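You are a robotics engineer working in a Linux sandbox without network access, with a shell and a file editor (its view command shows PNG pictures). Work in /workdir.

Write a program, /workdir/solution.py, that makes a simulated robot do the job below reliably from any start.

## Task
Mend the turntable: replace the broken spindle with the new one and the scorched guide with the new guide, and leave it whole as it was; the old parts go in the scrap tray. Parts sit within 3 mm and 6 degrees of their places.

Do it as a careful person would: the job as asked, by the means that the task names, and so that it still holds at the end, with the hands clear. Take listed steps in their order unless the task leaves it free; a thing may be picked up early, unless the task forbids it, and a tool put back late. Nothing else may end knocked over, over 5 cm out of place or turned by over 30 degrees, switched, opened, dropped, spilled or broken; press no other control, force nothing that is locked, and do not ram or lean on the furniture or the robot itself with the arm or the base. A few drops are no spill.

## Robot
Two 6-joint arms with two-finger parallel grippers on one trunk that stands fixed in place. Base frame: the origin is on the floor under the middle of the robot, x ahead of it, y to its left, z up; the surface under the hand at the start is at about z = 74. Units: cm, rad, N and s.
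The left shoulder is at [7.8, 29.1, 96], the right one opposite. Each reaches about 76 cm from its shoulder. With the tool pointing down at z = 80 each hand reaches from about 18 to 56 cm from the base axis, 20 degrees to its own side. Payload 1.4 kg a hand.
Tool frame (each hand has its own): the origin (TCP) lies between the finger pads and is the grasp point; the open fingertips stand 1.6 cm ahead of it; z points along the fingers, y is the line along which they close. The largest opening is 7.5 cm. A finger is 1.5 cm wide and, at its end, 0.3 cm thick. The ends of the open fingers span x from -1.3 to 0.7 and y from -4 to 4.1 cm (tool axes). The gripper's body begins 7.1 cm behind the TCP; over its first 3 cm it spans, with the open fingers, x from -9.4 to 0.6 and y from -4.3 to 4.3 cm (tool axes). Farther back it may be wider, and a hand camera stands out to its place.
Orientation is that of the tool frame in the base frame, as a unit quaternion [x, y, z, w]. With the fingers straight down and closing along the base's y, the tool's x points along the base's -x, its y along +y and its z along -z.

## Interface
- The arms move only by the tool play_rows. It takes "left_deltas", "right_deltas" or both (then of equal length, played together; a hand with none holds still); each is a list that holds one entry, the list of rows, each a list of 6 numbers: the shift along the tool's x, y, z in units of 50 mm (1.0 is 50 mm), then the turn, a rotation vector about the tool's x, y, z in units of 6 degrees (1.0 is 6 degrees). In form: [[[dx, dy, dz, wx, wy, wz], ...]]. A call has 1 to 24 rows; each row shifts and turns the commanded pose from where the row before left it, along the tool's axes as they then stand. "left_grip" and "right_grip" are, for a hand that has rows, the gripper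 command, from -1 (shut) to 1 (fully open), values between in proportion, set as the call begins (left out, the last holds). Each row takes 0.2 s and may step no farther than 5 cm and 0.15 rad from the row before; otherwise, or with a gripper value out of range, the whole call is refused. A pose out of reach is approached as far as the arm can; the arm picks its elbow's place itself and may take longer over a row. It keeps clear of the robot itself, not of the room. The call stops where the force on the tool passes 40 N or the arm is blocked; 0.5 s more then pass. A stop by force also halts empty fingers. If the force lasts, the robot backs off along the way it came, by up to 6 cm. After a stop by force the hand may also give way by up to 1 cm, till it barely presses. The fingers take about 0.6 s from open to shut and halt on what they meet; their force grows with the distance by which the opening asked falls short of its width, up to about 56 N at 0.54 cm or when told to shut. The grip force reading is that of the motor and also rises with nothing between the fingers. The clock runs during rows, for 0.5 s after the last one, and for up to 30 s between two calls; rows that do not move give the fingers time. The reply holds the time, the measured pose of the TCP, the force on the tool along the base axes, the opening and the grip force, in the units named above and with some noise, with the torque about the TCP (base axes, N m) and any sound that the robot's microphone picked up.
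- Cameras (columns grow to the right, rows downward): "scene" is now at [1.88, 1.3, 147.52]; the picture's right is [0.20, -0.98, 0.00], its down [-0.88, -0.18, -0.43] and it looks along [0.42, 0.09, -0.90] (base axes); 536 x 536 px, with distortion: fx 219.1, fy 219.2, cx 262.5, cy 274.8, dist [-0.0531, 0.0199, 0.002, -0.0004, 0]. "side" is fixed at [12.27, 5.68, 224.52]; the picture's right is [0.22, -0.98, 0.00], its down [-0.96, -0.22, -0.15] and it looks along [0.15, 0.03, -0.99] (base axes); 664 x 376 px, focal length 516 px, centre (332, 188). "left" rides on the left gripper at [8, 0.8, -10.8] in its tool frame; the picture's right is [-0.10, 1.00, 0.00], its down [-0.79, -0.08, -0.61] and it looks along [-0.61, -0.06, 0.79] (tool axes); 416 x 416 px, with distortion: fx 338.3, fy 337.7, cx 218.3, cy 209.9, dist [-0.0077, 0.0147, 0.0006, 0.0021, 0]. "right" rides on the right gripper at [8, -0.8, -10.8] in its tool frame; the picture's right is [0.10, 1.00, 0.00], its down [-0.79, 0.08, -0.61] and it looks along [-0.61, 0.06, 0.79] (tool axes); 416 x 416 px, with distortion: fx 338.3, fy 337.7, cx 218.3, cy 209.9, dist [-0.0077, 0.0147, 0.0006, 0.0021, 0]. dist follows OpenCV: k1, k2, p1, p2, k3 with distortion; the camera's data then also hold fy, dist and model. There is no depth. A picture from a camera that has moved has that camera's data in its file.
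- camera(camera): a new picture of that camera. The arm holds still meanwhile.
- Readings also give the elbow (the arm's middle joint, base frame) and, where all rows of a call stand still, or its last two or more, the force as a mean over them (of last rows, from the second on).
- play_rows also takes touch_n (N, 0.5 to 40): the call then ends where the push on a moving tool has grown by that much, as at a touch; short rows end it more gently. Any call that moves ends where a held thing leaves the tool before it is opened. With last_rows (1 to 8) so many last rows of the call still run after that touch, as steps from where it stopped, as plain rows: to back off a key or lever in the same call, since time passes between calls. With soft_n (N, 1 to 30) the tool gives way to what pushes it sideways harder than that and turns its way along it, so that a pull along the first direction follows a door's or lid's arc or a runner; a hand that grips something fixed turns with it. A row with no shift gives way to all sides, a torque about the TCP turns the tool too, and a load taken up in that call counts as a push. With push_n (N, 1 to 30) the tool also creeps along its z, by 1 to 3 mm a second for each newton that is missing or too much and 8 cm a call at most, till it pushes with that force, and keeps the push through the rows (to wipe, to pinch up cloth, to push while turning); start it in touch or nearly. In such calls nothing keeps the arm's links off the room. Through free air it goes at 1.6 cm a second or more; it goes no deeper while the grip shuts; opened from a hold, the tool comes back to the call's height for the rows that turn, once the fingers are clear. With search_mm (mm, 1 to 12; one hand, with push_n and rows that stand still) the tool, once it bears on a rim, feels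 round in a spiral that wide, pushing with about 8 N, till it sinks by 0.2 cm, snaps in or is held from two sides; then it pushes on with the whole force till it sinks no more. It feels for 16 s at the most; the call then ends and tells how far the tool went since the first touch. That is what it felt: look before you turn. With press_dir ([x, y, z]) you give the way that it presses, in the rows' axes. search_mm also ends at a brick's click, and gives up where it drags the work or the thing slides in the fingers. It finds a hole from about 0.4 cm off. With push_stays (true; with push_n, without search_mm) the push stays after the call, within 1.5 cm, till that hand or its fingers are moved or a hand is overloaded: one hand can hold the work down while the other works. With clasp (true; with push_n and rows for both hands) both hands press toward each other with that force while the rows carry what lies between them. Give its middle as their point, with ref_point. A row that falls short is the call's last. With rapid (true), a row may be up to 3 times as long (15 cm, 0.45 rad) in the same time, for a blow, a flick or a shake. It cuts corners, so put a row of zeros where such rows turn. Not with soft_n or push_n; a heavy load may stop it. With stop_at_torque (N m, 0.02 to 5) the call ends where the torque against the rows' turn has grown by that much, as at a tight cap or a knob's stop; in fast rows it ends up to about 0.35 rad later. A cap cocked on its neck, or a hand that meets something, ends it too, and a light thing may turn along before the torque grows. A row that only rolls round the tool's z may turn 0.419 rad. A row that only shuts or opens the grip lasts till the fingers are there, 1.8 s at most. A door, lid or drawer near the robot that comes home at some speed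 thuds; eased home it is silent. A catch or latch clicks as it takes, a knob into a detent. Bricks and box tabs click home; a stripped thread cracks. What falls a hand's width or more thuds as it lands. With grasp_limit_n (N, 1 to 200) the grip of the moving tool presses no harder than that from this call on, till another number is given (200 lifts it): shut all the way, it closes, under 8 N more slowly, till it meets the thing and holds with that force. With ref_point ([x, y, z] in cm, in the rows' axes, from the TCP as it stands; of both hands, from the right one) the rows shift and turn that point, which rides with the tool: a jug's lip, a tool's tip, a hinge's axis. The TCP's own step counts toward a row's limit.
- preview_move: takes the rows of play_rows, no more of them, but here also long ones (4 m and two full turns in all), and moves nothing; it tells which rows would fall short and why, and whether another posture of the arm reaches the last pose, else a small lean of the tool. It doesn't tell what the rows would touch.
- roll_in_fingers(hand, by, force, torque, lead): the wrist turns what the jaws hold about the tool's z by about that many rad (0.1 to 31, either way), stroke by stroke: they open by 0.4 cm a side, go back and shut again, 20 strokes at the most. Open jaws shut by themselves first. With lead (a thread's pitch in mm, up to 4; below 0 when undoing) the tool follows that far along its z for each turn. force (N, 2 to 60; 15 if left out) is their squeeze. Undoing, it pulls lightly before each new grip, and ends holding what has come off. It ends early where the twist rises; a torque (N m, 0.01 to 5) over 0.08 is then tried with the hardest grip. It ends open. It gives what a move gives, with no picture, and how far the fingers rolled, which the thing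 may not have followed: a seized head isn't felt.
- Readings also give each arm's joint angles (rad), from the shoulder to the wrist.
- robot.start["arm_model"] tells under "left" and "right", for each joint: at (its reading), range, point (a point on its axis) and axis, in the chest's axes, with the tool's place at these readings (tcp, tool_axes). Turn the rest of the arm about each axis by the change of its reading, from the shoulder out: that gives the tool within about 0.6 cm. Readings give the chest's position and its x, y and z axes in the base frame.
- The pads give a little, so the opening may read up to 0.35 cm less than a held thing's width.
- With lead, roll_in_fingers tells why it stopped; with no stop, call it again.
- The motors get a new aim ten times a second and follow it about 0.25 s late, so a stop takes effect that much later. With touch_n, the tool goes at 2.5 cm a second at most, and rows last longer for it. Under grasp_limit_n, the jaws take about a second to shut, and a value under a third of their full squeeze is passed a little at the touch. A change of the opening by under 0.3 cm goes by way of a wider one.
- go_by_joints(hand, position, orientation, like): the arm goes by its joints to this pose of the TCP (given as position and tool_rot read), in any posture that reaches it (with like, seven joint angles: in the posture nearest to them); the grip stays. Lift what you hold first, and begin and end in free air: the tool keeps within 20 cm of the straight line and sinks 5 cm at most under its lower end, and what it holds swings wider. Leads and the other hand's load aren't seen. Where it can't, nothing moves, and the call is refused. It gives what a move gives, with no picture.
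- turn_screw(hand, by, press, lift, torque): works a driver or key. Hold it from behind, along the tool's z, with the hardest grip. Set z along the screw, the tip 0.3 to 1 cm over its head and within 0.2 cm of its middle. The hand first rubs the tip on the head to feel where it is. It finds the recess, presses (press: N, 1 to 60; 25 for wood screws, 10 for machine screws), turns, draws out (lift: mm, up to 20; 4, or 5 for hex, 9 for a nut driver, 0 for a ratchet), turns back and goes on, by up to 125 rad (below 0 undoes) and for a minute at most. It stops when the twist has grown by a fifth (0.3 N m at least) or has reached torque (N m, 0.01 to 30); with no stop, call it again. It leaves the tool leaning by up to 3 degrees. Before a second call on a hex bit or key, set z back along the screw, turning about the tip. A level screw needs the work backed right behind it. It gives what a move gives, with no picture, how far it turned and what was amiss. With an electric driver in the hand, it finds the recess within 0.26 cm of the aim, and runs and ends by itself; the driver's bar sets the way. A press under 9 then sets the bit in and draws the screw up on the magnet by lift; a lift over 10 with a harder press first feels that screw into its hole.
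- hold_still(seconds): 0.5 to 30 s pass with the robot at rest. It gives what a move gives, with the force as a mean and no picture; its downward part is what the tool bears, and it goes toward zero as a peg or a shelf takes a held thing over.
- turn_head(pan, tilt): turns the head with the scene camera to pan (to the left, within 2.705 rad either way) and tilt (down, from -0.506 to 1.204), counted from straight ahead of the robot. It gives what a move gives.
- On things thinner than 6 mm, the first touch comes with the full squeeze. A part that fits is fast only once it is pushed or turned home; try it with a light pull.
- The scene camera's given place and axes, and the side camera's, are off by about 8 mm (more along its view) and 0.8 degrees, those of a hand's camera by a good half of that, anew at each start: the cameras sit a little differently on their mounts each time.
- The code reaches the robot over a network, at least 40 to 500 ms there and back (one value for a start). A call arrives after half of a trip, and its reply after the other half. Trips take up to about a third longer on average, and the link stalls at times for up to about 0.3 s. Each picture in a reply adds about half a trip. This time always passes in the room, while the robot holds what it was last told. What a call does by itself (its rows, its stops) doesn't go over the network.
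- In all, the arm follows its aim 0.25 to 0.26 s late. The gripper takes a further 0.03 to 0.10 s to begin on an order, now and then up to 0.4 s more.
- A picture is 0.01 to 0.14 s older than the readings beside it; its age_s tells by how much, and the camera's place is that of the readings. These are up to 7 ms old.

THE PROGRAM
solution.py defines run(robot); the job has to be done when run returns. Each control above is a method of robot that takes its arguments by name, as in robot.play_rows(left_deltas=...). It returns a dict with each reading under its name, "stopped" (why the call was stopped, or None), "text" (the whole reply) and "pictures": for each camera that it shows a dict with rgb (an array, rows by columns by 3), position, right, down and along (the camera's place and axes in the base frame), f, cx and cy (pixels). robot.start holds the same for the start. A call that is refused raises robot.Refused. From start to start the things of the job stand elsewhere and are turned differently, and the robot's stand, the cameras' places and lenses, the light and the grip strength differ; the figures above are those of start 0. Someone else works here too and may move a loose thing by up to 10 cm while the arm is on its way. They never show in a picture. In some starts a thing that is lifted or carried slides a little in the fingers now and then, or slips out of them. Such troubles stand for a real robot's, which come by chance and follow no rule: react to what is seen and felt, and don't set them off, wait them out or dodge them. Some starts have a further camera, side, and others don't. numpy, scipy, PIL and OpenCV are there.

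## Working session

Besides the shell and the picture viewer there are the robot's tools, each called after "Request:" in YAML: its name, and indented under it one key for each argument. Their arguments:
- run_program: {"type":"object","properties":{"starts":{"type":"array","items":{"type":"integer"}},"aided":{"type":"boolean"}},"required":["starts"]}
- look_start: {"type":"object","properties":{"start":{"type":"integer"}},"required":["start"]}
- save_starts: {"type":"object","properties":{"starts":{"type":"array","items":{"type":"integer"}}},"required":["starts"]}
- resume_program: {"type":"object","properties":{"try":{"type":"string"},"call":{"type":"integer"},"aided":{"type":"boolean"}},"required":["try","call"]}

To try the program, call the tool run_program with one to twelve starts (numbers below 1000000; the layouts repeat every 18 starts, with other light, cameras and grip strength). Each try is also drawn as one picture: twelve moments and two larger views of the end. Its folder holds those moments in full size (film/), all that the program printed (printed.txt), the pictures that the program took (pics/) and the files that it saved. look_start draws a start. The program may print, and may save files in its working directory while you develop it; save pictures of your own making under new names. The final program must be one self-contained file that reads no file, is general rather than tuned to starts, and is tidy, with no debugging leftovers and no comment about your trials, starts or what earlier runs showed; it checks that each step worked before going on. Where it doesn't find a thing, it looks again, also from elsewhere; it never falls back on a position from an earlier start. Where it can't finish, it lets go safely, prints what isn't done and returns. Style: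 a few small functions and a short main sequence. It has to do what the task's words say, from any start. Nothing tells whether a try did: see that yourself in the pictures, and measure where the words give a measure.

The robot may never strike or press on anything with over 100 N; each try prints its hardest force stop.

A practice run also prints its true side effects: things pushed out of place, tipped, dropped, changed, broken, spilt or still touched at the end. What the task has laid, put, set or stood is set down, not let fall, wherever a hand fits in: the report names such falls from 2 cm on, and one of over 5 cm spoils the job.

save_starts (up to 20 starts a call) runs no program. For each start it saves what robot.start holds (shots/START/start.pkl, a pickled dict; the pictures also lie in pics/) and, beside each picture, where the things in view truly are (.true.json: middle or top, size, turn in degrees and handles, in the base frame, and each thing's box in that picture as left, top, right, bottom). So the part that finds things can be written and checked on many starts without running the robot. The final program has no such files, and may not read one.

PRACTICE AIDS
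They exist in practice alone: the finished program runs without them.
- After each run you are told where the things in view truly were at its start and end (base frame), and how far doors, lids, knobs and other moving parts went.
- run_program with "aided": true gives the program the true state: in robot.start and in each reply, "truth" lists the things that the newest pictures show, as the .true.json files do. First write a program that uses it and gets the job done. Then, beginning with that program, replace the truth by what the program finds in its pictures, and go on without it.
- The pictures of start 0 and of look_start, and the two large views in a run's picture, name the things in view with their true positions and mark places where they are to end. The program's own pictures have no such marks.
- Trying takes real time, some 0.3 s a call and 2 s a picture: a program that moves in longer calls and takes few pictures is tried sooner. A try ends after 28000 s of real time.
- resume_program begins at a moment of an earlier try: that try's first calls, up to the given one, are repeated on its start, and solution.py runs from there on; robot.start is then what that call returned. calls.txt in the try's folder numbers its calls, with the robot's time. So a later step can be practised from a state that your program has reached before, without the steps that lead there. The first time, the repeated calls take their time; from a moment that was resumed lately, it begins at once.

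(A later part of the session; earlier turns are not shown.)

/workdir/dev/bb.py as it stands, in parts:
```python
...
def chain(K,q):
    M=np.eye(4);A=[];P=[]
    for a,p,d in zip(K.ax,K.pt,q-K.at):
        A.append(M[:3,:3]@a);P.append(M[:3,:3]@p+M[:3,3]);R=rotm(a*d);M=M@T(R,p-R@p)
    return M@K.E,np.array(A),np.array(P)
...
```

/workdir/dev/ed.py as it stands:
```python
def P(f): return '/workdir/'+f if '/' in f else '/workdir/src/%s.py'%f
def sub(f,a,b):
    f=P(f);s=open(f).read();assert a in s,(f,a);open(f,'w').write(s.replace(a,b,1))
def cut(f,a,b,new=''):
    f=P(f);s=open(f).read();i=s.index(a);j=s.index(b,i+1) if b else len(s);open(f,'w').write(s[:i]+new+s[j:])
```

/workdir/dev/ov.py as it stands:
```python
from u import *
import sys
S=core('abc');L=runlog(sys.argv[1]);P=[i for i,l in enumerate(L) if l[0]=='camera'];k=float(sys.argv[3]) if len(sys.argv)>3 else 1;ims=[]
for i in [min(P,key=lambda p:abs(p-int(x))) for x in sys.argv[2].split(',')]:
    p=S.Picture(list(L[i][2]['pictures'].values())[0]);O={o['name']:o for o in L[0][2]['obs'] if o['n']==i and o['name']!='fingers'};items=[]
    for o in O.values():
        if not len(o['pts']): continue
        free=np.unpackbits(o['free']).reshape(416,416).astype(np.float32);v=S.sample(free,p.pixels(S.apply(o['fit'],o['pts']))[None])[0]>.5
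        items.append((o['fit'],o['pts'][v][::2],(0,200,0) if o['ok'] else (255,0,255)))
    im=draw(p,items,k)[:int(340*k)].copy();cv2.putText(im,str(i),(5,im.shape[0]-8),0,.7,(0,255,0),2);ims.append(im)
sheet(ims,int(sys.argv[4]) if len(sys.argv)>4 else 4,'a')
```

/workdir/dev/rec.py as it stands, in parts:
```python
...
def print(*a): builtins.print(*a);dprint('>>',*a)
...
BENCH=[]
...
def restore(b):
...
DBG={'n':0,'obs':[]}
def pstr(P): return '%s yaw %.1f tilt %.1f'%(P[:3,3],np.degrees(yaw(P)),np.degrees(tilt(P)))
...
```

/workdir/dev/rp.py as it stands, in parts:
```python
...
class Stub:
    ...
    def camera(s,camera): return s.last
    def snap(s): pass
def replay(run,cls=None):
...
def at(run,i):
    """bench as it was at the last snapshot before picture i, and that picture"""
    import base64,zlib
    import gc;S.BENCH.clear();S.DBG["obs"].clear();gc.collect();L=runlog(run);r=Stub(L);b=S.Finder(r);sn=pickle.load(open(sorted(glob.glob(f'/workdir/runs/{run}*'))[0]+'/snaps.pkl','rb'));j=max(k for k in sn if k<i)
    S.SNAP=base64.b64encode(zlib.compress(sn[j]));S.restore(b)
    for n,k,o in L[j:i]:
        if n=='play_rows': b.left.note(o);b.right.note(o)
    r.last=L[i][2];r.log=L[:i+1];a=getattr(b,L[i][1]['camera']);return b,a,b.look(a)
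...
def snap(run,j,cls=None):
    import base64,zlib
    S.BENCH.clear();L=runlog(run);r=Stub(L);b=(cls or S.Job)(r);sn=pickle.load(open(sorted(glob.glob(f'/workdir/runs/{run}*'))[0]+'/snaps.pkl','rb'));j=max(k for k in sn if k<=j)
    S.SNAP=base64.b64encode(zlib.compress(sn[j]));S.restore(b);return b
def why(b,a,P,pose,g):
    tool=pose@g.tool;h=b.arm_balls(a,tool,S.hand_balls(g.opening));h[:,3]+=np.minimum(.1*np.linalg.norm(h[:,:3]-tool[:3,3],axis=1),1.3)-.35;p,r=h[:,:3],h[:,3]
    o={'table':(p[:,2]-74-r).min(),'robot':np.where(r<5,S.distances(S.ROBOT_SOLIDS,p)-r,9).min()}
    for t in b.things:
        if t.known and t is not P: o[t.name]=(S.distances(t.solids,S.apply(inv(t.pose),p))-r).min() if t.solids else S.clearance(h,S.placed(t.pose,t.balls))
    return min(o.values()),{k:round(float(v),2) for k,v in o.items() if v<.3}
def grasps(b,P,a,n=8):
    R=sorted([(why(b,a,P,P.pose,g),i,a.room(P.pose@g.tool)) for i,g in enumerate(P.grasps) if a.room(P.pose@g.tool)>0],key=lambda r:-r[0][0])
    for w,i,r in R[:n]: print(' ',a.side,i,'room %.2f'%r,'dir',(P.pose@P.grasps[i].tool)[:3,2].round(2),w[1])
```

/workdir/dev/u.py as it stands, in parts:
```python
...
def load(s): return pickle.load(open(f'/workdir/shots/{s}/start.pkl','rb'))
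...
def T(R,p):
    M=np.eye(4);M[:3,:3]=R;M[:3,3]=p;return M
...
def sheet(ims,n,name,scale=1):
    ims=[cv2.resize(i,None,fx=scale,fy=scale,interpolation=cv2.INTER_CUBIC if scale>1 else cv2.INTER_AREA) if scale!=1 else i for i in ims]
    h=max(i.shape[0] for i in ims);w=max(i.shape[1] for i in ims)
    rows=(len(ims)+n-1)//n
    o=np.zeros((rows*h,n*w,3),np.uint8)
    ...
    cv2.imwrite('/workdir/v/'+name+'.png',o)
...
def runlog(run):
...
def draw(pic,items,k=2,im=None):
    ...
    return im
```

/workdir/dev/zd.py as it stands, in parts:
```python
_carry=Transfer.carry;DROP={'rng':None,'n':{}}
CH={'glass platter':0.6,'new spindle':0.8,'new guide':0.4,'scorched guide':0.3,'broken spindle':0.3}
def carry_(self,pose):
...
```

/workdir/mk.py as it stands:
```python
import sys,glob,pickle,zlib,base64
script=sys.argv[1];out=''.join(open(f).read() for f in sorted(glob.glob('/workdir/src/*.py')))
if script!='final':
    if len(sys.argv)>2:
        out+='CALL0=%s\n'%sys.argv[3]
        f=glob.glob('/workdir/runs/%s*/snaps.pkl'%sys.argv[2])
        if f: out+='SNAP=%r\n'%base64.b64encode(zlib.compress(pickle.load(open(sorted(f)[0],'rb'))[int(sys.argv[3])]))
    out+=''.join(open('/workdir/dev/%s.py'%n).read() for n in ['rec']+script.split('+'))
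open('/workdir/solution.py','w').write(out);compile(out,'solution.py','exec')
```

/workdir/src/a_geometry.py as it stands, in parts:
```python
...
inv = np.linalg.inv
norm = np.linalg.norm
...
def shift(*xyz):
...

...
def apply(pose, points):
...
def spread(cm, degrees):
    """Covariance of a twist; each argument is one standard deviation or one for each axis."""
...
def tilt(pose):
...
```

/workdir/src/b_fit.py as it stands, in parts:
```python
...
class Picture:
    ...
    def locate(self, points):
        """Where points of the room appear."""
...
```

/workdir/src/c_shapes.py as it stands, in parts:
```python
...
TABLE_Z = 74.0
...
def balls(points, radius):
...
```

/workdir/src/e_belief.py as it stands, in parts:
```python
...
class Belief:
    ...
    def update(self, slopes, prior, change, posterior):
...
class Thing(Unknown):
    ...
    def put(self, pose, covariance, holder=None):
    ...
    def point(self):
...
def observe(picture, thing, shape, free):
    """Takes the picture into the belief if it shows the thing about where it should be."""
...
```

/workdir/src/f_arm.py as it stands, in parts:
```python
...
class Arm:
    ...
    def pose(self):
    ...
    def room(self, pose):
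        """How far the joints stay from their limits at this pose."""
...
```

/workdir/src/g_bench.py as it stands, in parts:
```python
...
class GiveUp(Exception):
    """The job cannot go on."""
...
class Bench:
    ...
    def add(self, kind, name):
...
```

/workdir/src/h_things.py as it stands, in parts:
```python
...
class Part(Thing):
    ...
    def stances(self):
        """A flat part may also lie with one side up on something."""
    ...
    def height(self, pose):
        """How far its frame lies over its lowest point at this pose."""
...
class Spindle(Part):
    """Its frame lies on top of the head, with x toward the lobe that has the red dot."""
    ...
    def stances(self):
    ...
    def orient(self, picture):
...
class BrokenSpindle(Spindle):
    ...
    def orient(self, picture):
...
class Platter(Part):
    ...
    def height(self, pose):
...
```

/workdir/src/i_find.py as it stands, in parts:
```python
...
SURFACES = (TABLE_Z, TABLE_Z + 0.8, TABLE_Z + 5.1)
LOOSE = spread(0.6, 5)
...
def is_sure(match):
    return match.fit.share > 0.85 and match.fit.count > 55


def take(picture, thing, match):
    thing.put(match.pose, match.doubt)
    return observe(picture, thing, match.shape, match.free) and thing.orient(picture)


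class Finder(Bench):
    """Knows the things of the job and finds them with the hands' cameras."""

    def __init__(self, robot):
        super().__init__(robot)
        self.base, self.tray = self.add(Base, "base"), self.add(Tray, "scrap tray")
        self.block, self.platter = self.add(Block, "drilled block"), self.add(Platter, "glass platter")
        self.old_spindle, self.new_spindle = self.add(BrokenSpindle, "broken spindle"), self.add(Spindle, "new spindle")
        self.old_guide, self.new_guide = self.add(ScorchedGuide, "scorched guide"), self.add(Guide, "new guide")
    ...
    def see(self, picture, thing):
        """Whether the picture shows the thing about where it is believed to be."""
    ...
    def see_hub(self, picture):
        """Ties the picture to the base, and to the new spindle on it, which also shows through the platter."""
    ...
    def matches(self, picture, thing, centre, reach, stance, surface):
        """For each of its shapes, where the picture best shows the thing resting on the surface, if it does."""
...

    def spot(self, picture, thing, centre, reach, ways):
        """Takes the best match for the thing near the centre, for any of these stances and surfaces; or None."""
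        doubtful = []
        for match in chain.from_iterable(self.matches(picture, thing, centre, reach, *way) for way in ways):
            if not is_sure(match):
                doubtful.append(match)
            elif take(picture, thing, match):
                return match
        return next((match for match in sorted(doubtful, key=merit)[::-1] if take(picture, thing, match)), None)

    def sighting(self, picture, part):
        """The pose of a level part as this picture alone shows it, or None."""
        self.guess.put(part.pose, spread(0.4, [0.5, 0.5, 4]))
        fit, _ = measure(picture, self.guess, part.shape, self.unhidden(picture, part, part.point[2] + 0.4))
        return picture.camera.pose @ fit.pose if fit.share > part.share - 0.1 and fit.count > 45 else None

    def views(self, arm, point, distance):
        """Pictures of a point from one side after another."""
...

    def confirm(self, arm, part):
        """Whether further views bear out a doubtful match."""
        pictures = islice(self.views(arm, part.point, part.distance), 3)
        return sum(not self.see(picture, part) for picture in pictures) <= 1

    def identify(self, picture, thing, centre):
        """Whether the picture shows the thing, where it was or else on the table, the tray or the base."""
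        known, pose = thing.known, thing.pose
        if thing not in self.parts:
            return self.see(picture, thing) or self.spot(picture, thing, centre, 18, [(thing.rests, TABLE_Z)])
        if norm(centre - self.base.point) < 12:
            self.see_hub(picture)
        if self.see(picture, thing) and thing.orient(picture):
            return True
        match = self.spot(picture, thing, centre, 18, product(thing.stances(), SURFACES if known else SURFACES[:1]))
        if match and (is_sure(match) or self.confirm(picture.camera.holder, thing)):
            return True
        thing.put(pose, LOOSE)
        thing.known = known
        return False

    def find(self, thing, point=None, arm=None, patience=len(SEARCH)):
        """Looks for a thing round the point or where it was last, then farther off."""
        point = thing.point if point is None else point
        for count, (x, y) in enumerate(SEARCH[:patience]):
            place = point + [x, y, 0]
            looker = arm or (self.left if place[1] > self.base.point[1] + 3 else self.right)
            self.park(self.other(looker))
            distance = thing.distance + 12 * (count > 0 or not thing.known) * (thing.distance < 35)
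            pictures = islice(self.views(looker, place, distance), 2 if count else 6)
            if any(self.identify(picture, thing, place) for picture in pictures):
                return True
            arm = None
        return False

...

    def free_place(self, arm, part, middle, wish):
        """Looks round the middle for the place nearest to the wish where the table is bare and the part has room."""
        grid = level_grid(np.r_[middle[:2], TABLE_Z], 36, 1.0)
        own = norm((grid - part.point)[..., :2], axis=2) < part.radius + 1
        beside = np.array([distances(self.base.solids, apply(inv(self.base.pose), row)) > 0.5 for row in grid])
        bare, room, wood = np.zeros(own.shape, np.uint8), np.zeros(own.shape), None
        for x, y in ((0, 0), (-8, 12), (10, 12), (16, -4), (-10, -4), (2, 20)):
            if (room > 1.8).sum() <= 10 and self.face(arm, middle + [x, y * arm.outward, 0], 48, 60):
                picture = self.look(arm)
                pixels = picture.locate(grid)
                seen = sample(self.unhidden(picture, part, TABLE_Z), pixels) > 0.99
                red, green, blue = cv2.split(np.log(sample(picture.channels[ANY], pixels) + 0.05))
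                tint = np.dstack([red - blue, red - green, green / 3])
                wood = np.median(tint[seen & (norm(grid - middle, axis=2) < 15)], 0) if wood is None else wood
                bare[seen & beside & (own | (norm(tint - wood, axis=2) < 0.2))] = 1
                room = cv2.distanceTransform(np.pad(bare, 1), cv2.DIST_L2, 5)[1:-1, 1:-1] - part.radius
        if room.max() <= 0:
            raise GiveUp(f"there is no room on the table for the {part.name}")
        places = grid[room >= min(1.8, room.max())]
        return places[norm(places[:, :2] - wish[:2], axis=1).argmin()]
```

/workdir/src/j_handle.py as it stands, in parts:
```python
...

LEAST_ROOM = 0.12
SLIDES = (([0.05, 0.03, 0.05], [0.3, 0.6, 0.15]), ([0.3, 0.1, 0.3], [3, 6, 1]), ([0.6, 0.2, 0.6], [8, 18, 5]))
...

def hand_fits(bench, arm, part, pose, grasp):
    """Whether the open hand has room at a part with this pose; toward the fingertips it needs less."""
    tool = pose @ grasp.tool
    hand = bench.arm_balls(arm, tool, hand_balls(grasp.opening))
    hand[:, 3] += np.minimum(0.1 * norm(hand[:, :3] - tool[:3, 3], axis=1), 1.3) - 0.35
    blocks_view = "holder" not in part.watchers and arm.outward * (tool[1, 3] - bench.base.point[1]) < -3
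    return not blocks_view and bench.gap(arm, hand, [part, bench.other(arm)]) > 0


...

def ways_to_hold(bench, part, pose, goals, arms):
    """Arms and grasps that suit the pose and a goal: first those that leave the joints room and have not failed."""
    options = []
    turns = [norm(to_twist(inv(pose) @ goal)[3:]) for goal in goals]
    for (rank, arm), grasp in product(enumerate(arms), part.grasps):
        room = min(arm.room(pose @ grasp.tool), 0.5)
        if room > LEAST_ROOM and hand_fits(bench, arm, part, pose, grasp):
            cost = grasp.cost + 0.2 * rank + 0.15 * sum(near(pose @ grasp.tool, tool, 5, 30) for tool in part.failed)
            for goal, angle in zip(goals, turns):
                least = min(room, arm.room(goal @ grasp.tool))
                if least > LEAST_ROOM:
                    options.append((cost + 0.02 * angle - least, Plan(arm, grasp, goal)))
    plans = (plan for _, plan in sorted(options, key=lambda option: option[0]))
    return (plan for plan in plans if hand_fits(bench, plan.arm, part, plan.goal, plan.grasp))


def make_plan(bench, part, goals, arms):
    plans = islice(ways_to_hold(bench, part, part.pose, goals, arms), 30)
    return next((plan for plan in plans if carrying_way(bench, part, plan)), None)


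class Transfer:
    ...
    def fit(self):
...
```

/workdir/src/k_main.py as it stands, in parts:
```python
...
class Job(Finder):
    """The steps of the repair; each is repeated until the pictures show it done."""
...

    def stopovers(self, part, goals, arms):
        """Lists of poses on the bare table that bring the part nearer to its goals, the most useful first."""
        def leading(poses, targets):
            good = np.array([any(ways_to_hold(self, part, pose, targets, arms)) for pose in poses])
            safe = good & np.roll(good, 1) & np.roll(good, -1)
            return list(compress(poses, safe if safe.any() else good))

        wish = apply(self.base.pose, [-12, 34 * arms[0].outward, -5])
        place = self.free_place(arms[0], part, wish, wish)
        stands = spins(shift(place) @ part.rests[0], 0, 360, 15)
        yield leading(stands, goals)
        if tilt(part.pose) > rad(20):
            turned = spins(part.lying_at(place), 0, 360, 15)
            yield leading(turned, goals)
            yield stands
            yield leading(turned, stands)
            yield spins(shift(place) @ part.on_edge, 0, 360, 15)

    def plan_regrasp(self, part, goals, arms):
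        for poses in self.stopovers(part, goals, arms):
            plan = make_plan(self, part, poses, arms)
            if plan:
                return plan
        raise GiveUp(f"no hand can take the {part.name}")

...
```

View /workdir/v/a.png

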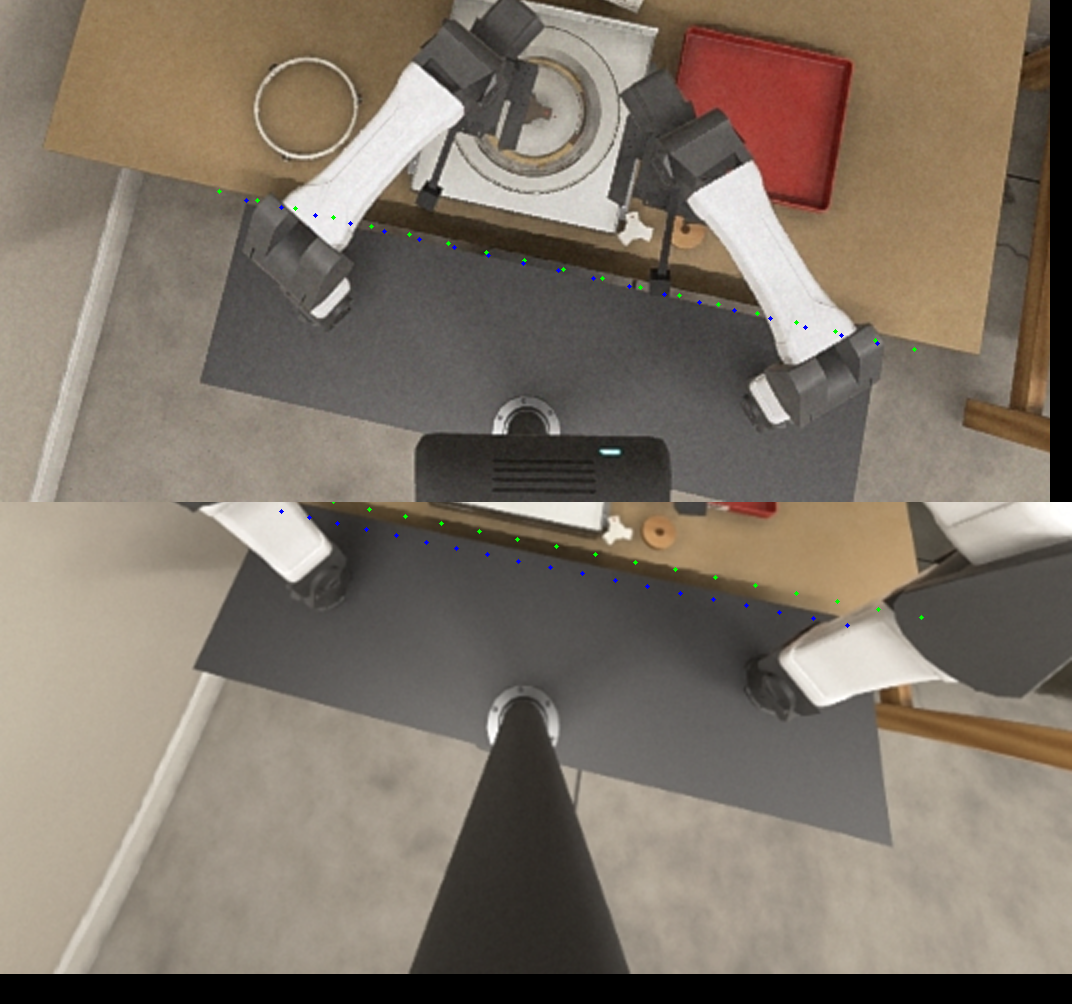

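```bash
cd /workdir/dev && cat > t.py <<'EOF'
from rp import *
for run,j in (('048_start134',999),):
    b=snap(run,j);P=b.new_spindle;print(run,S.pstr(P.pose),P.point[2]-P.height(P.pose),b.block.point-P.point)
    grasps(b,P,b.right,14);grasps(b,P,b.left,2)
EOF
python t.py; grep -n "information" ../src/*.py | cut -c1-120; awk '/DEVDROP new spindle/,0' ../runs/048_start139/dbg.txt | grep "pic.*spindle" | head -12 | cut -c1-160; python ov.py 048_start134 186 1 1; cp ../v/a.png ../v/b.png; python ov.py 048_start139 202,205,208,211,214,217 1 3; python -c "
from u import *
a=cv2.imread('../v/a.png');b=cv2.imread('../v/b.png');o=np.zeros((680,416*4,3),np.uint8);o[:,:1248]=a;o[:340,1248:]=b;cv2.imwrite('../v/a.png',o)"
```

```text
048_start134 [ 23.83 -28.74  74.93] yaw 54.4 tilt 172.0 74.3119140796306 [ 2.31 -3.68  0.66]
  right 242 room 0.81 dir [-0.35  0.01 -0.94] {}
  right 217 room 0.41 dir [-0.06  0.04 -1.  ] {}
  right 218 room 0.38 dir [-0.03 -0.13 -0.99] {}
  right 216 room 0.46 dir [-0.07  0.21 -0.97] {}
  right 235 room 0.14 dir [-0.11  0.53 -0.84] {}
  right 219 room 0.39 dir [-0.01 -0.3  -0.95] {}
  right 215 room 0.53 dir [-0.09  0.38 -0.92] {}
  right 220 room 0.25 dir [ 0.01 -0.46 -0.89] {}
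  right 214 room 0.62 dir [-0.11  0.53 -0.84] {}
  right 234 room 0.33 dir [-0.09  0.38 -0.92] {}
  right 241 room 0.66 dir [-0.49  0.08 -0.87] {}
  right 233 room 0.38 dir [-0.07  0.21 -0.97] {}
  right 232 room 0.39 dir [-0.06  0.04 -1.  ] {'robot': 0.07}
  right 213 room 0.72 dir [-0.12  0.67 -0.74] {'scrap tray': 0.0, 'drilled block': 0.1}
  left 221 room 0.37 dir [ 0.03 -0.61 -0.79] {'base': -1.71}
  left 223 room 0.93 dir [ 0.07 -0.84 -0.54] {'table': -1.54, 'robot': 0.02, 'base': -3.28}
../src/b_fit.py:6:Fit = namedtuple("Fit", "pose covariance information share count")
../src/b_fit.py:174:            information = (slopes.T * weights) @ slopes
../src/b_fit.py:175:            step = np.linalg.solve(information + np.eye(6), (slopes.T * weights) @ distance - state)
../src/b_fit.py:178:    return Fit(pose @ from_twist(basis @ state), basis @ inv(information + np.eye(6)) @ basis.T,
../src/b_fit.py:179:               inv(basis).T @ information @ inv(basis), good.sum() / max(seen.sum(), 1), int(good.su
   pic 202 r new spindle NO 0.14/16 chi 11 [38.62 -0.66 86.87] yaw -62.8 tilt 0.2  TRUE [39.5, 0.7, 80.3] -44.0 51
   pic 202 r new spindle OK* 0.85/82 chi 1 [39.92  1.93 80.74] yaw -111.6 tilt 56.5 rel [-3.27 -6.1   1.76] TRUE [39.5, 0.7, 80.3] -44.0 51
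   pic 202 r new spindle OK 0.69/69 chi 2 [40.23  1.99 81.05] yaw -116.3 tilt 51.9 rel [-2.97 -6.02  2.07] TRUE [39.5, 0.7, 80.3] -44.0 51
   pic 205 r new spindle NO 0.23/19 chi 23 [38.62 -0.66 86.87] yaw -62.8 tilt 0.2  TRUE [39.5, 0.7, 80.3] -44.0 51
   pic 208 r new spindle NO 0.22/18 chi 9 [38.62 -0.66 86.87] yaw -62.8 tilt 0.2  TRUE [39.5, 0.7, 80.3] -44.0 51
   pic 208 r new spindle OK* 0.65/60 chi 2 [43.39  0.25 81.03] yaw 118.8 tilt 64.4 rel [ 0.2  -7.76  2.05] TRUE [39.5, 0.7, 80.3] -44.0 51
   pic 212 r new spindle NO 0.21/22 chi 9 [38.62 -0.66 86.87] yaw -62.8 tilt 0.2  TRUE [39.5, 0.7, 80.3] -44.0 51
   pic 212 r new spindle OK* 0.71/91 chi 5 [41.85  0.77 81.15] yaw -91.8 tilt 66.8 rel [-1.39 -7.23  2.17] TRUE [39.5, 0.7, 80.3] -44.0 51
   pic 215 r new spindle NO 0.29/29 chi 17 [38.62 -0.66 86.87] yaw -62.8 tilt 0.2  TRUE [39.5, 0.7, 80.3] -44.0 51
   pic 215 r new spindle OK* 0.69/82 chi 11 [22.33 16.64 76.85] yaw -82.4 tilt 43.1  TRUE [39.5, 0.7, 80.3] -44.0 51
   pic 215 r new spindle OK* 0.71/70 chi 1 [39.81  1.5  80.92] yaw -111.9 tilt 57.6 rel [-3.41 -6.48  1.95] TRUE [39.5, 0.7, 80.3] -44.0 51
   pic 219 r new spindle NO 0.24/25 chi 3 [38.62 -0.66 86.87] yaw -62.8 tilt 0.2  TRUE [39.5, 0.7, 80.3] -44.0 51
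```

View /workdir/v/a.png

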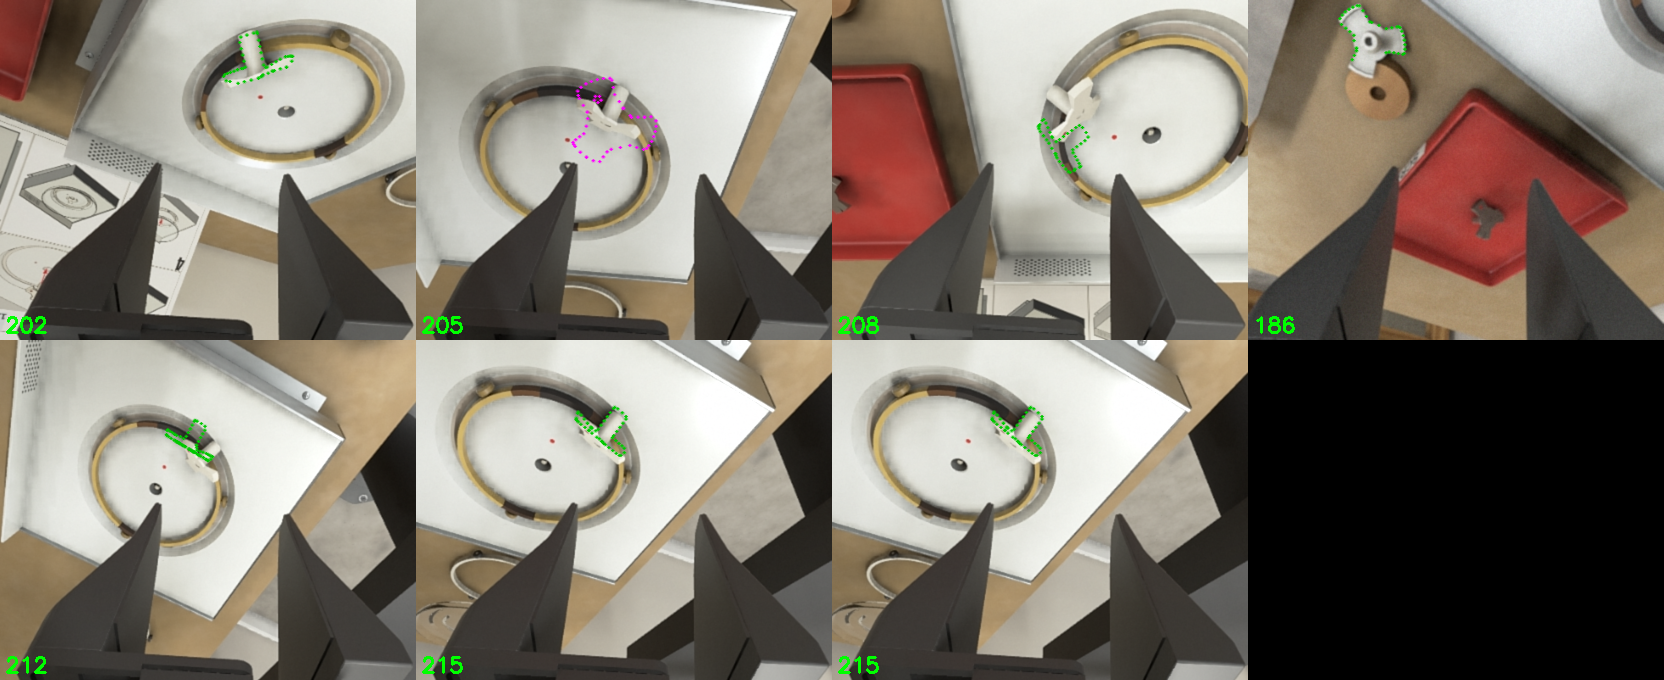

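```bash
cd /workdir/dev && cat >> rp.py <<'EOF'
def frozen(run,ids):
    out=[]
    for i in ids:
        b,a,p=at(run,i)
        class C: pass
        c=C();c.pose=p.camera.pose;p.camera=c;out.append(p)
    return out
EOF
tail -32 ../runs/048_start134/dbg.txt | grep -v "^  File\|^    " | cut -c1-150; cat > t.py <<'EOF'
from rp import *
import itertools,time
run='048_start134';pics=frozen(run,[189]);b=snap(run,999);P=b.new_spindle;it=iter(pics);b.face=lambda *a:True;b.look=lambda a:next(it)
arms=[b.right,b.left]
for poses in b.stopovers(P,[b.base.pose@P.seats[0]],arms):
    pl=list(itertools.islice(S.ways_to_hold(b,P,P.pose,poses,arms),100))
    print(len(poses),poses and S.pstr(poses[0]),len(pl))
a=b.right
R=[]
for i,g in enumerate(P.grasps):
    if a.room(P.pose@g.tool)>.12:
        w=why(b,a,P,P.pose,g)
        if w[0]>-2:
            o=[(why(b,a,P,q,g),a.room(q@g.tool)) for q in poses if a.room(q@g.tool)>.12]
            if o: R.append((i,w,max(o,key=lambda x:x[0][0])))
for r in sorted(R,key=lambda r:-min(r[1][0],r[2][0][0]))[:10]: print(r[0],r[1][1],r[2][0][1],round(r[2][1],2))
EOF
python t.py
```

```text
>> DEVDROP new spindle [ 29.99 -23.21  85.58]
#180 t404 r to [ 29.3 -23.   87.6] err [ 0.17 -0.08  0.02] [ 0.  0. -0.] trim 11 Fz -0.3 w 6.42   
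>> new spindle: it is not between the fingers; trying again
#182 t408 r to [ 29.4 -23.   87.6] err [ 0. -0.  0.] [ 0. -0.  0.] trim 11 Fz -0.2 w 0.0 0  
#184 t414 r to [ 29.  -22.4  94. ] err [ 0.13 -0.18 -0.01] [ 0.2 -0.1 -0.4] trim 10 Fz -0.5 w 5.59   
   pic 186 r new spindle NO 0.12/13 chi 8 [ 30.01 -23.01  87.12] yaw -148.9 tilt 2.3  TRUE [24.2, -27.8, 76.2] 36.0 152
   pic 186 r new spindle OK 0.95/69 chi 6 [ 23.83 -28.74  74.93] yaw 54.4 tilt 172.0  TRUE [24.2, -27.8, 76.2] 36.0 152
#187 t425 r to [ 23.4 -30.2  99.3] err [0.   0.09 0.04] [ 0.2 -0.3  0.1] trim 9 Fz -0.2 w 5.59   
Traceback (most recent call last):
<run_path>.GiveUp: no hand can take the new spindle

>> EXC GiveUp('no hand can take the new spindle')
24 [ 25.64 -41.46  76.78] yaw 0.0 tilt 0.0 0
0 [] 0
24 [ 25.64 -41.46  76.78] yaw 0.0 tilt 0.0 0
0 [] 0
24 [ 25.64 -41.46  76.2 ] yaw 0.0 tilt 85.0 0
213 {'scrap tray': 0.0, 'drilled block': 0.1} {'base': -0.81} 0.17
212 {'table': -0.94, 'scrap tray': -0.45, 'drilled block': -1.08} {'base': 0.1} 0.22
214 {} {'table': -1.81, 'robot': 0.06, 'base': -1.01} 0.15
235 {} {'table': -1.87, 'robot': -0.79, 'base': -1.79, 'drilled block': -1.32} 0.34
240 {'scrap tray': -1.09} {'table': -2.42, 'base': -2.37, 'scrap tray': -2.29, 'drilled block': -2.22} 0.4
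241 {} {'table': -3.74, 'base': -3.43, 'scrap tray': -3.39, 'drilled block': -2.6} 0.33
234 {} {'table': -4.05, 'base': -2.18, 'scrap tray': -3.05} 0.26
215 {} {'table': -4.45, 'robot': -0.22, 'base': -0.76} 0.2
242 {} {'table': -5.0, 'base': -5.08, 'scrap tray': -1.5, 'drilled block': -2.6} 0.17
233 {} {'table': -6.14, 'robot': -5.75} 0.24
```

```bash
cd /workdir/dev && cat > ab.py <<'EOF'
"""absolute errors of reading and belief at the grasps"""
from rp import *
import base64,zlib,sys
R={}
for d in sum((sorted(glob.glob('/workdir/runs/%s*'%a)) for a in sys.argv[1:]),[]):
    L=pickle.load(open(d+'/log.pkl','rb'));sn=pickle.load(open(d+'/snaps.pkl','rb'));S.BENCH.clear();b=S.Job(Stub(L));done=set();T={}
    for i,(m,k,o) in enumerate(L):
        T.update({t['name']:t for t in o.get('truth',[])})
        for h in ('left','right'):
            if k.get(h+'_grip')==-1 and i in sn:
                S.SNAP=base64.b64encode(zlib.compress(sn[i]));S.restore(b);a=getattr(b,h)
                for p in b.parts:
                    if p.holder is a and p.name not in done and p.name in T and S.tilt(p.pose)<.2 and p is not b.platter:
                        done.add(p.name);c=S.apply(p.pose,[0.2,0,-1.39] if 'spindle' in p.name else [0,0,0]);e=c-T[p.name]['centre']
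                        R.setdefault(p.name,[]).append(np.r_[e,np.array(o[h+'_position'])-(a.pose[:3,3]-e)])
for k,v in R.items():
    v=np.array(v);print(k,len(v),'belief mean',v.mean(0)[:3],'sd',v.std(0)[:3],'reading mean',v.mean(0)[3:],'sd',v.std(0)[3:],'belief x range',v[:,0].min().round(1),v[:,0].max().round(1))
EOF
python ab.py 044 045 046 047 048
```

```text
broken spindle 56 belief mean [-0.41 -0.    0.04] sd [0.56 0.37 0.05] reading mean [-0.35  0.8   0.66] sd [0.27 0.63 0.48] belief x range -1.7 0.6
new spindle 49 belief mean [-0.24 -0.08 -0.04] sd [0.66 0.39 0.05] reading mean [-0.07  0.11  0.19] sd [0.18 0.42 0.33] belief x range -2.3 0.6
scorched guide 52 belief mean [-0.23 -0.13  0.19] sd [0.58 0.46 0.14] reading mean [-0.24  0.72  0.76] sd [0.38 0.59 0.42] belief x range -1.4 0.9
new guide 52 belief mean [-0.45  0.07  0.07] sd [0.46 0.4  0.09] reading mean [-0.16  0.1   0.26] sd [0.18 0.26 0.15] belief x range -1.4 0.7
```

```bash
cd /workdir/dev && cat > e.py <<'EOF'
from ed import *
sub('b_fit','"pose covariance information share count"','"pose covariance share count"')
sub('b_fit','inv(basis).T @ information @ inv(basis), good','good')
cut('i_find','def take(picture','class Finder','''def take(picture, thing, match):
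    """Puts the thing where the match shows it, at the height of the surface that it was sought on."""
    found = picture.camera.pose @ match.fit.pose
    thing.put(shift((found - match.pose)[:2, 3], 0) @ match.pose, match.doubt)
    return observe(picture, thing, match.shape, match.free)


''')
cut('i_find','''    def spot(self''','''    def sighting''','''    def spot(self, picture, thing, centre, reach, ways):
        """Takes the best match for the thing near the centre, for any of these stances and surfaces; or None."""
        doubtful = []
        for match in chain.from_iterable(self.matches(picture, thing, centre, reach, *way) for way in ways):
            if is_sure(match) and take(picture, thing, match):
                return match
            doubtful.append(match)
        return next((match for match in sorted(doubtful, key=merit)[::-1] if take(picture, thing, match)), None)

''')
cut('i_find','''    def confirm(self''','''    def find(self''','''    def confirm(self, arm, part):
        """Whether further views bear out a match and show how the part is turned."""
        hits, oriented = 0, False
        for count, picture in enumerate(self.views(arm, part.point, part.distance)):
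            if self.see(picture, part):
                hits, oriented = hits + 1, part.orient(picture) or oriented
            elif count > 2 * hits:
                return False
            if oriented and hits > 1:
                return True
        return False

    def identify(self, picture, thing, centre):
        """Whether the picture shows the thing, where it was or else on the table, the tray or the base."""
        known, pose = thing.known, thing.pose
        if thing not in self.parts:
            return self.see(picture, thing) or self.spot(picture, thing, centre, 18, [(thing.rests, TABLE_Z)])
        if norm(centre - self.base.point) < 12:
            self.see_hub(picture)
        if self.see(picture, thing) and thing.orient(picture):
            return True
        match = self.spot(picture, thing, centre, 18, product(thing.stances(), SURFACES if known else SURFACES[:1]))
        if match and (is_sure(match) and thing.orient(picture) or self.confirm(picture.camera.holder, thing)):
            return True
        thing.put(pose, LOOSE)
        thing.known = known
        return False

''')
sub('i_find','return match.fit.share > 0.85 and match.fit.count > 55','return match.fit.share > 0.85 and match.fit.count > 55')
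EOF
python e.py; cat > sv.py <<'EOF'
"""replays the surveys"""
from rp import *
import sys
S.dprint=lambda *a:None
R={}
for d in sum((sorted(glob.glob('/workdir/runs/%s*'%a)) for a in sys.argv[1:]),[]):
    run=d.split('/')[-1];S.BENCH.clear();S.DBG['obs'].clear();b,it=replay(run);obs=list(b.left.robot.obs);N={t.name:t for t in b.things};T={}
    for i,a,p in it:
        T.update({t['name']:t for t in p.truth})
        for n in {o['name'] for o in obs if o['n']==i and o['ok'] and o['name']!='fingers'}:
            t=N[n];c=[o for o in obs if o['n']==i and o['name']==n][-1]['pose'][:3,3]
            ok=b.see(p,t) or b.spot(p,t,c,6,[(t.rests,74.)])
            if not ok: print(run,i,n,'lost')
            if t is b.base: b.platter.put(b.base.pose@S.PLATTER_SEAT,S.spread(.3,1))
        if b.new_guide.known: break
    old={o['name']:o['pose'][:3,3] for o in obs if o['n']<=i}
    for n,tr in (('base',T['glass platter']['centre']),('new guide',T['new guide']['centre'])):
        R.setdefault(n,[]).append(np.r_[(N[n].point-tr)[:2],(old[n]-tr)[:2]])
for k,v in R.items(): v=np.array(v);print(k,'new, old: mean',v.mean(0),'sd',v.std(0),'min',v.min(0),'max',v.max(0))
EOF
time python sv.py 046 047 048
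```

```text
base new, old: mean [-0.12 -0.02 -0.11 -0.03] sd [0.42 0.31 0.58 0.42] min [-0.86 -0.79 -1.42 -1.23] max [0.7  0.79 0.95 0.8 ]
new guide new, old: mean [-0.31  0.04 -0.33  0.03] sd [0.36 0.33 0.43 0.43] min [-0.96 -0.77 -1.2  -1.11] max [0.38 0.95 0.56 0.88]
real	1m53.916s
user	1m52.930s
sys	0m3.917s
```

```bash
cd /workdir/dev && cat > e.py <<'EOF'
from ed import *
sub('i_find','def free_place(self, arm, part, middle, wish):','def free_place(self, arm, part, middle, wish, spare=1.8):')
sub('i_find','(room > 1.8).sum()','(room > spare).sum()')
sub('i_find','min(1.8, room.max())','min(spare, room.max())')
sub('j_handle','def hand_fits(bench, arm, part, pose, grasp):','def hand_fits(bench, arm, part, pose, grasp, margin):')
sub('j_handle','axis=1), 1.3) - 0.35','axis=1), margin) - 0.35')
sub('j_handle','LEAST_ROOM = 0.12','LEAST_ROOM, HAND_MARGIN = 0.12, 1.3')
sub('j_handle','def ways_to_hold(bench, part, pose, goals, arms):','def ways_to_hold(bench, part, pose, goals, arms, margin=HAND_MARGIN):')
sub('j_handle','hand_fits(bench, arm, part, pose, grasp):','hand_fits(bench, arm, part, pose, grasp, margin):')
sub('j_handle','plan.goal, plan.grasp))\n','plan.goal, plan.grasp, margin))\n')
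sub('j_handle','''def make_plan(bench, part, goals, arms):
    plans = islice(ways_to_hold(bench, part, part.pose, goals, arms), 30)''','''def make_plan(bench, part, goals, arms, margin=HAND_MARGIN):
    plans = islice(ways_to_hold(bench, part, part.pose, goals, arms, margin), 30)''')
sub('k_main','def stopovers(self, part, goals, arms):','def stopovers(self, part, goals, arms, spare):')
sub('k_main','part, wish, wish)','part, wish, wish, spare)')
cut('k_main','''        for poses in self.stopovers(part, goals, arms):''','''        raise GiveUp(f"no hand''','''        """Tries a place near by, then a roomy one; at last the hand makes do with less room."""
        for margin, spare in product((HAND_MARGIN, HAND_MARGIN / 2), (1.8, 9)):
            for poses in self.stopovers(part, goals, arms, spare):
                plan = make_plan(self, part, poses, arms, margin)
                if plan:
                    return plan
''')
EOF
python e.py; sed -i 's/^    rng=DROP\[.rng.\];key=part.name/    rng=DROP["rng"];key=part.name\n    if SNAP: return _carry(self,pose)/' zd.py; cd ..; python mk.py z0 048_start134 183; sed -n 180,190p runs/048_start134/calls.txt | cut -c1-100; python - <<'EOF'
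import pickle
print([k for k in pickle.load(open('/workdir/runs/048_start134/snaps.pkl','rb')) if k>175],[k for k in pickle.load(open('/workdir/runs/048_start139/snaps.pkl','rb')) if 190<k<206])
EOF
```

```text
180 404.5 s play_rows
181 406.1 s play_rows
182 407.7 s play_rows
183 409.3 s play_rows
184 413.9 s play_rows
185 414.9 s play_rows
186 415.2 s camera
187 424.6 s play_rows
188 425.7 s play_rows
189 426.1 s camera
[177, 179, 181, 183, 186, 189] [192, 195, 197, 199, 202, 205]
```

```bash
cd /workdir && python mk.py z0 048_start134 186
```

```text
(no output)
```

Request:
resume_program:
  try: "048_start134"
  call: 186
  aided: true

```text
start 134: the program ran to its end; ended at 967 s after 266 calls; force stops 0; side effects: none; picture: runs/049_start134/film.png
truly, at the start (base frame, cm): new guide middle [44.6, 26.1, 74.7], turned -39.0 degrees; glass platter middle [38.0, -7.0, 81.1], turned -90.0 degrees; new spindle middle [25.4, -26.6, 75.4], turned -170.0 degrees; scrap top [44.5, -39.0, 74.4], turned -90.0 degrees; drilled block middle [26.5, -32.0, 74.8], turned -90.0 degrees; third new guide wheel middle [37.2, 23.2, 74.7], turned to -0.0 degrees (shut 0.0, open 360.0); scrap tray middle [44.5, -39.0, 75.5], turned -90.0 degrees
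truly, at the end (base frame, cm): new guide middle [37.9, -6.9, 79.2], turned -40.0 degrees; glass platter middle [37.9, -6.8, 81.1], turned -90.0 degrees; new spindle middle [38.0, -7.2, 79.0], turned -90.0 degrees; broken spindle middle [44.2, -40.1, 75.8], turned 164.0 degrees; scorched guide middle [45.1, -39.1, 75.1], turned -45.0 degrees; scrap top [44.3, -39.2, 74.4], turned -90.0 degrees; third scorched guide wheel middle [37.4, -41.2, 75.1], turned to -0.8 degrees (shut 0.0, open 360.0); drilled block middle [26.5, -32.0, 74.8], turned -90.0 degrees; scrap tray middle [44.3, -39.2, 75.5], turned -90.0 degrees; second scorched guide wheel middle [47.1, -31.4, 75.1], turned to -0.2 degrees (shut 0.0, open 360.0); first scorched guide wheel middle [50.8, -44.7, 75.1], turned to 1.9 degrees (shut 0.0, open 360.0)
truly, parts that move: third new guide wheel turns from 0 (shut) to 360 (open) degrees: -0 at the start, -0.3 to -0 on the way, -0.3 at the end; second new guide wheel turns from 0 (shut) to 360 (open) degrees: -0 at the start, -0.1 to 1.7 on the way, -0.1 at the end; first scorched guide wheel turns from 0 (shut) to 360 (open) degrees: 1.9 at the start, 1.9 to 1.9 on the way, 1.9 at the end; third scorched guide wheel turns from 0 (shut) to 360 (open) degrees: -0.6 at the start, -0.8 to -0.6 on the way, -0.8 at the end; second scorched guide wheel turns from 0 (shut) to 360 (open) degrees: -4.4 at the start, -6.3 to -0.2 on the way, -0.2 at the end; first new guide wheel turns from 0 (shut) to 360 (open) degrees: 0 at the start, 0 to 3.1 on the way, 3.1 at the end
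```

```bash
cd /workdir && python mk.py z0 048_start139 202
```

```text
(no output)
```

Request:
resume_program:
  try: "048_start139"
  call: 202
  aided: true

```text
start 139: the program ran to its end; ended at 852 s after 176 calls; force stops 0; side effects: none; picture: runs/050_start139/film.png
truly, at the start (base frame, cm): new guide middle [42.5, 39.4, 74.7], turned -57.0 degrees; glass platter middle [43.0, 8.0, 81.1], turned -90.0 degrees; new spindle middle [26.0, -16.7, 75.4], turned 6.0 degrees; scorched guide middle [43.0, 8.0, 79.2], turned -40.0 degrees; scrap top [49.5, -24.0, 74.4], turned -90.0 degrees; drilled block middle [31.5, -17.0, 74.8], turned -90.0 degrees; third new guide wheel middle [34.5, 39.0, 74.7], turned to -0.0 degrees (shut 0.0, open 360.0); scrap tray middle [49.5, -24.0, 75.5], turned -90.0 degrees; second new guide wheel middle [46.1, 46.6, 74.7], turned to -0.0 degrees (shut 0.0, open 360.0)
truly, at the end (base frame, cm): new guide middle [42.5, 39.4, 74.7], turned -57.0 degrees; glass platter middle [43.2, 60.5, 75.2], turned -62.0 degrees; new spindle middle [39.5, 0.7, 80.3], turned -44.0 degrees; broken spindle middle [50.4, -24.6, 75.8], turned -95.0 degrees; scorched guide middle [42.9, 7.9, 79.2], turned -40.0 degrees; scrap top [49.5, -24.0, 74.4], turned -90.0 degrees; second new guide wheel middle [46.1, 46.6, 74.7], turned to -0.0 degrees (shut 0.0, open 360.0); drilled block middle [31.5, -17.0, 74.8], turned -90.0 degrees; scrap tray middle [49.5, -24.0, 75.5], turned -90.0 degrees
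truly, parts that move: third new guide wheel turns from 0 (shut) to 360 (open) degrees: -0 at the start, -0 to -0 on the way, -0 at the end; second new guide wheel turns from 0 (shut) to 360 (open) degrees: -0 at the start, -0 to -0 on the way, -0 at the end; third scorched guide wheel turns from 0 (shut) to 360 (open) degrees: 0.4 at the start, 0.4 to 0.4 on the way, 0.4 at the end; first scorched guide wheel turns from 0 (shut) to 360 (open) degrees: 50.7 at the start, 50.7 to 50.7 on the way, 50.7 at the end; second scorched guide wheel turns from 0 (shut) to 360 (open) degrees: -9.5 at the start, -9.5 to -9.5 on the way, -9.5 at the end; first new guide wheel turns from 0 (shut) to 360 (open) degrees: 0 at the start, 0 to 0 on the way, 0 at the end
EXC GiveUp('the new spindle is not to be seen')
```

```bash
cd /workdir/dev && grep "pic.*new spindle" ../runs/050_start139/dbg.txt | head -24 | sed 's/TRUE.*//' | cut -c1-130; grep -E "pic.*new spindle OK|STOP" ../runs/049_start134/dbg.txt | head -14 | cut -c1-150
```

```text
   pic 213 r new spindle NO 0.19/20 chi 5 [38.62 -0.66 86.87] yaw -62.8 tilt 0.2  
   pic 216 r new spindle NO 0.26/21 chi 23 [38.62 -0.66 86.87] yaw -62.8 tilt 0.2  
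   pic 219 r new spindle NO 0.19/14 chi 10 [38.62 -0.66 86.87] yaw -62.8 tilt 0.2  
   pic 223 r new spindle NO 0.28/29 chi 10 [38.62 -0.66 86.87] yaw -62.8 tilt 0.2  
   pic 223 r new spindle OK* 0.70/93 chi 3 [41.19  1.32 80.9 ] yaw -110.9 tilt 65.2 rel [-1.99 -6.68  1.92] 
   pic 225 r new spindle NO 0.26/33 chi 0 [41.19  1.32 80.9 ] yaw -110.9 tilt 65.2 rel [-1.99 -6.68  1.92] 
   pic 225 r new spindle OK* 0.69/97 chi 1 [41.2   1.33 80.89] yaw -111.7 tilt 65.7 rel [-2.   -6.66  1.91] 
   pic 228 r new spindle NO 0.38/39 chi 3 [41.2   1.33 80.89] yaw -111.7 tilt 65.7 rel [-2.   -6.66  1.91] 
   pic 231 r new spindle NO 0.29/29 chi 8 [41.2   1.33 80.89] yaw -111.7 tilt 65.7 rel [-2.   -6.66  1.91] 
   pic 234 r new spindle NO 0.28/27 chi 2 [41.2   1.33 80.89] yaw -111.7 tilt 65.7 rel [-2.   -6.66  1.91] 
   pic 238 r new spindle NO 0.26/25 chi 17 [38.62 -0.66 86.87] yaw -62.8 tilt 0.2  
   pic 238 r new spindle OK* 0.75/76 chi 10 [24.03 16.34 77.11] yaw -88.6 tilt 42.9  
   pic 241 r new spindle NO 0.08/8 chi 2 [24.03 16.34 77.11] yaw -88.6 tilt 42.9  
   pic 244 r new spindle NO 0.00/0 chi 0 [24.03 16.34 77.11] yaw -88.6 tilt 42.9  
   pic 247 r new spindle NO 0.18/18 chi 2 [38.62 -0.66 86.87] yaw -62.8 tilt 0.2  
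   pic 247 r new spindle OK* 0.66/79 chi 5 [35.39  7.12 81.06] yaw 174.4 tilt 63.5 rel [-7.82 -0.87  2.08] 
   pic 250 r new spindle NO 0.38/36 chi 21 [35.39  7.12 81.06] yaw 174.4 tilt 63.5 rel [-7.82 -0.87  2.08] 
   pic 253 r new spindle NO 0.26/29 chi 16 [35.39  7.12 81.06] yaw 174.4 tilt 63.5 rel [-7.82 -0.87  2.08] 
   pic 256 r new spindle NO 0.26/31 chi 3 [38.62 -0.66 86.87] yaw -62.8 tilt 0.2  
   pic 256 r new spindle OK* 0.92/97 chi 1 [39.8   1.29 81.18] yaw -108.2 tilt 55.0 rel [-3.39 -6.69  2.21] 
   pic 259 r new spindle NO 0.52/48 chi 3 [39.8   1.29 81.18] yaw -108.2 tilt 55.0 rel [-3.39 -6.69  2.21] 
   pic 262 r new spindle NO 0.40/40 chi 4 [39.8   1.29 81.18] yaw -108.2 tilt 55.0 rel [-3.39 -6.69  2.21] 
   pic 262 r new spindle OK* 0.63/64 chi 1 [39.86  1.47 81.01] yaw -109.7 tilt 55.0 rel [-3.34 -6.49  2.04] 
   pic 265 r new spindle NO 0.13/14 chi 4 [39.86  1.47 81.01] yaw -109.7 tilt 55.0 rel [-3.34 -6.49  2.04] 
   pic 197 r new spindle OK 0.92/89 chi 19 [ 23.74 -28.92  74.67] yaw 96.3 tilt 157.2  TRUE [24.2, -27.8, 76.2] 36.0 152
   pic 204 r new spindle OK 0.83/67 chi 2 [ 23.7  -28.97  74.66] yaw 99.8 tilt 156.5  TRUE [24.2, -27.8, 76.2] 36.0 152
   pic 209 r new spindle OK 0.70/44 chi 1 [ 23.71 -29.02  74.69] yaw 100.7 tilt 156.2  TRUE [24.2, -27.8, 76.2] 36.0 152
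   pic 222 r new spindle OK 0.92/46 chi 4 [ 23.66 -28.9   77.5 ] yaw 98.5 tilt 152.7  TRUE [24.2, -27.7, 78.6] 36.0 154
   pic 225 r new spindle OK* 0.65/31 chi 1 [ 25.64 -41.46  79.51] yaw 105.2 tilt 85.0  TRUE [26.0, -39.6, 79.2] 14.0 86
   pic 233 r new spindle OK* 0.89/93 chi 5 [ 25.67 -40.81  76.17] yaw 107.1 tilt 57.2  TRUE [25.9, -39.2, 75.2] -1.0 57
   pic 235 r new spindle OK* 0.90/95 chi 0 [ 25.67 -40.81  76.16] yaw 106.9 tilt 57.1  TRUE [25.9, -39.2, 75.2] -1.0 57
   pic 239 r new spindle OK 0.88/95 chi 2 [ 25.66 -40.9   76.1 ] yaw 106.4 tilt 57.2  TRUE [25.9, -39.2, 75.2] -1.0 57
   pic 247 r new spindle OK 0.94/93 chi 1 [ 25.64 -40.9   76.13] yaw -13.8 tilt 57.2  TRUE [25.9, -39.2, 75.2] -1.0 57
   pic 251 r new spindle OK 0.93/94 chi 2 [ 25.63 -40.91  76.14] yaw -13.9 tilt 57.3  TRUE [25.9, -39.2, 75.2] -1.0 57
   pic 258 r new spindle OK 0.86/76 chi 1 [ 25.38 -40.74  79.  ] yaw -12.4 tilt 55.9  TRUE [25.8, -39.1, 78.0] -1.0 56
   pic 261 r new spindle OK* 0.61/55 chi 0 [ 25.94 -41.36  79.82] yaw -44.4 tilt 0.6  TRUE [26.6, -41.1, 78.3] -44.0 0
   pic 268 r new spindle OK 0.83/83 chi 0 [ 25.98 -41.51  76.9 ] yaw -44.8 tilt 0.5  TRUE [26.7, -41.2, 75.4] -44.0 0
   pic 273 r new spindle OK 0.93/100 chi 1 [ 26.02 -41.58  76.93] yaw -44.8 tilt 0.3  TRUE [26.7, -41.2, 75.4] -44.0 0
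```

```bash
cd /workdir/dev && cat > t.py <<'EOF'
from rp import *
S.dprint=lambda *a:None
run='050_start139';ids=[213,216,219,223,228,231,256,259,262,265];pics=frozen(run,ids)
L=runlog(run);P=[o for o in L[0][2]['obs'] if o['n']==262 and o['ok'] and o['name']=='new spindle'][-1]['pose']
pickle.dump(([(p.rgb,p.camera.pose) for p in pics],P),'w139.pkl' and open('w139.pkl','wb'))
ims=[]
for p in pics:
    c=p.locate(S.apply(P,[[0,0,-1]]))[0].astype(int);c=np.clip(c,55,416-55);im=draw(p,[(inv(p.camera.pose)@P,S.Spindle.balls[:,:3],(0,200,0))],3)
    ims.append(im[(c[1]-55)*3:(c[1]+55)*3,(c[0]-55)*3:(c[0]+55)*3])
sheet(ims,5,'a')
EOF
python t.py
```

```text
(no output)
```

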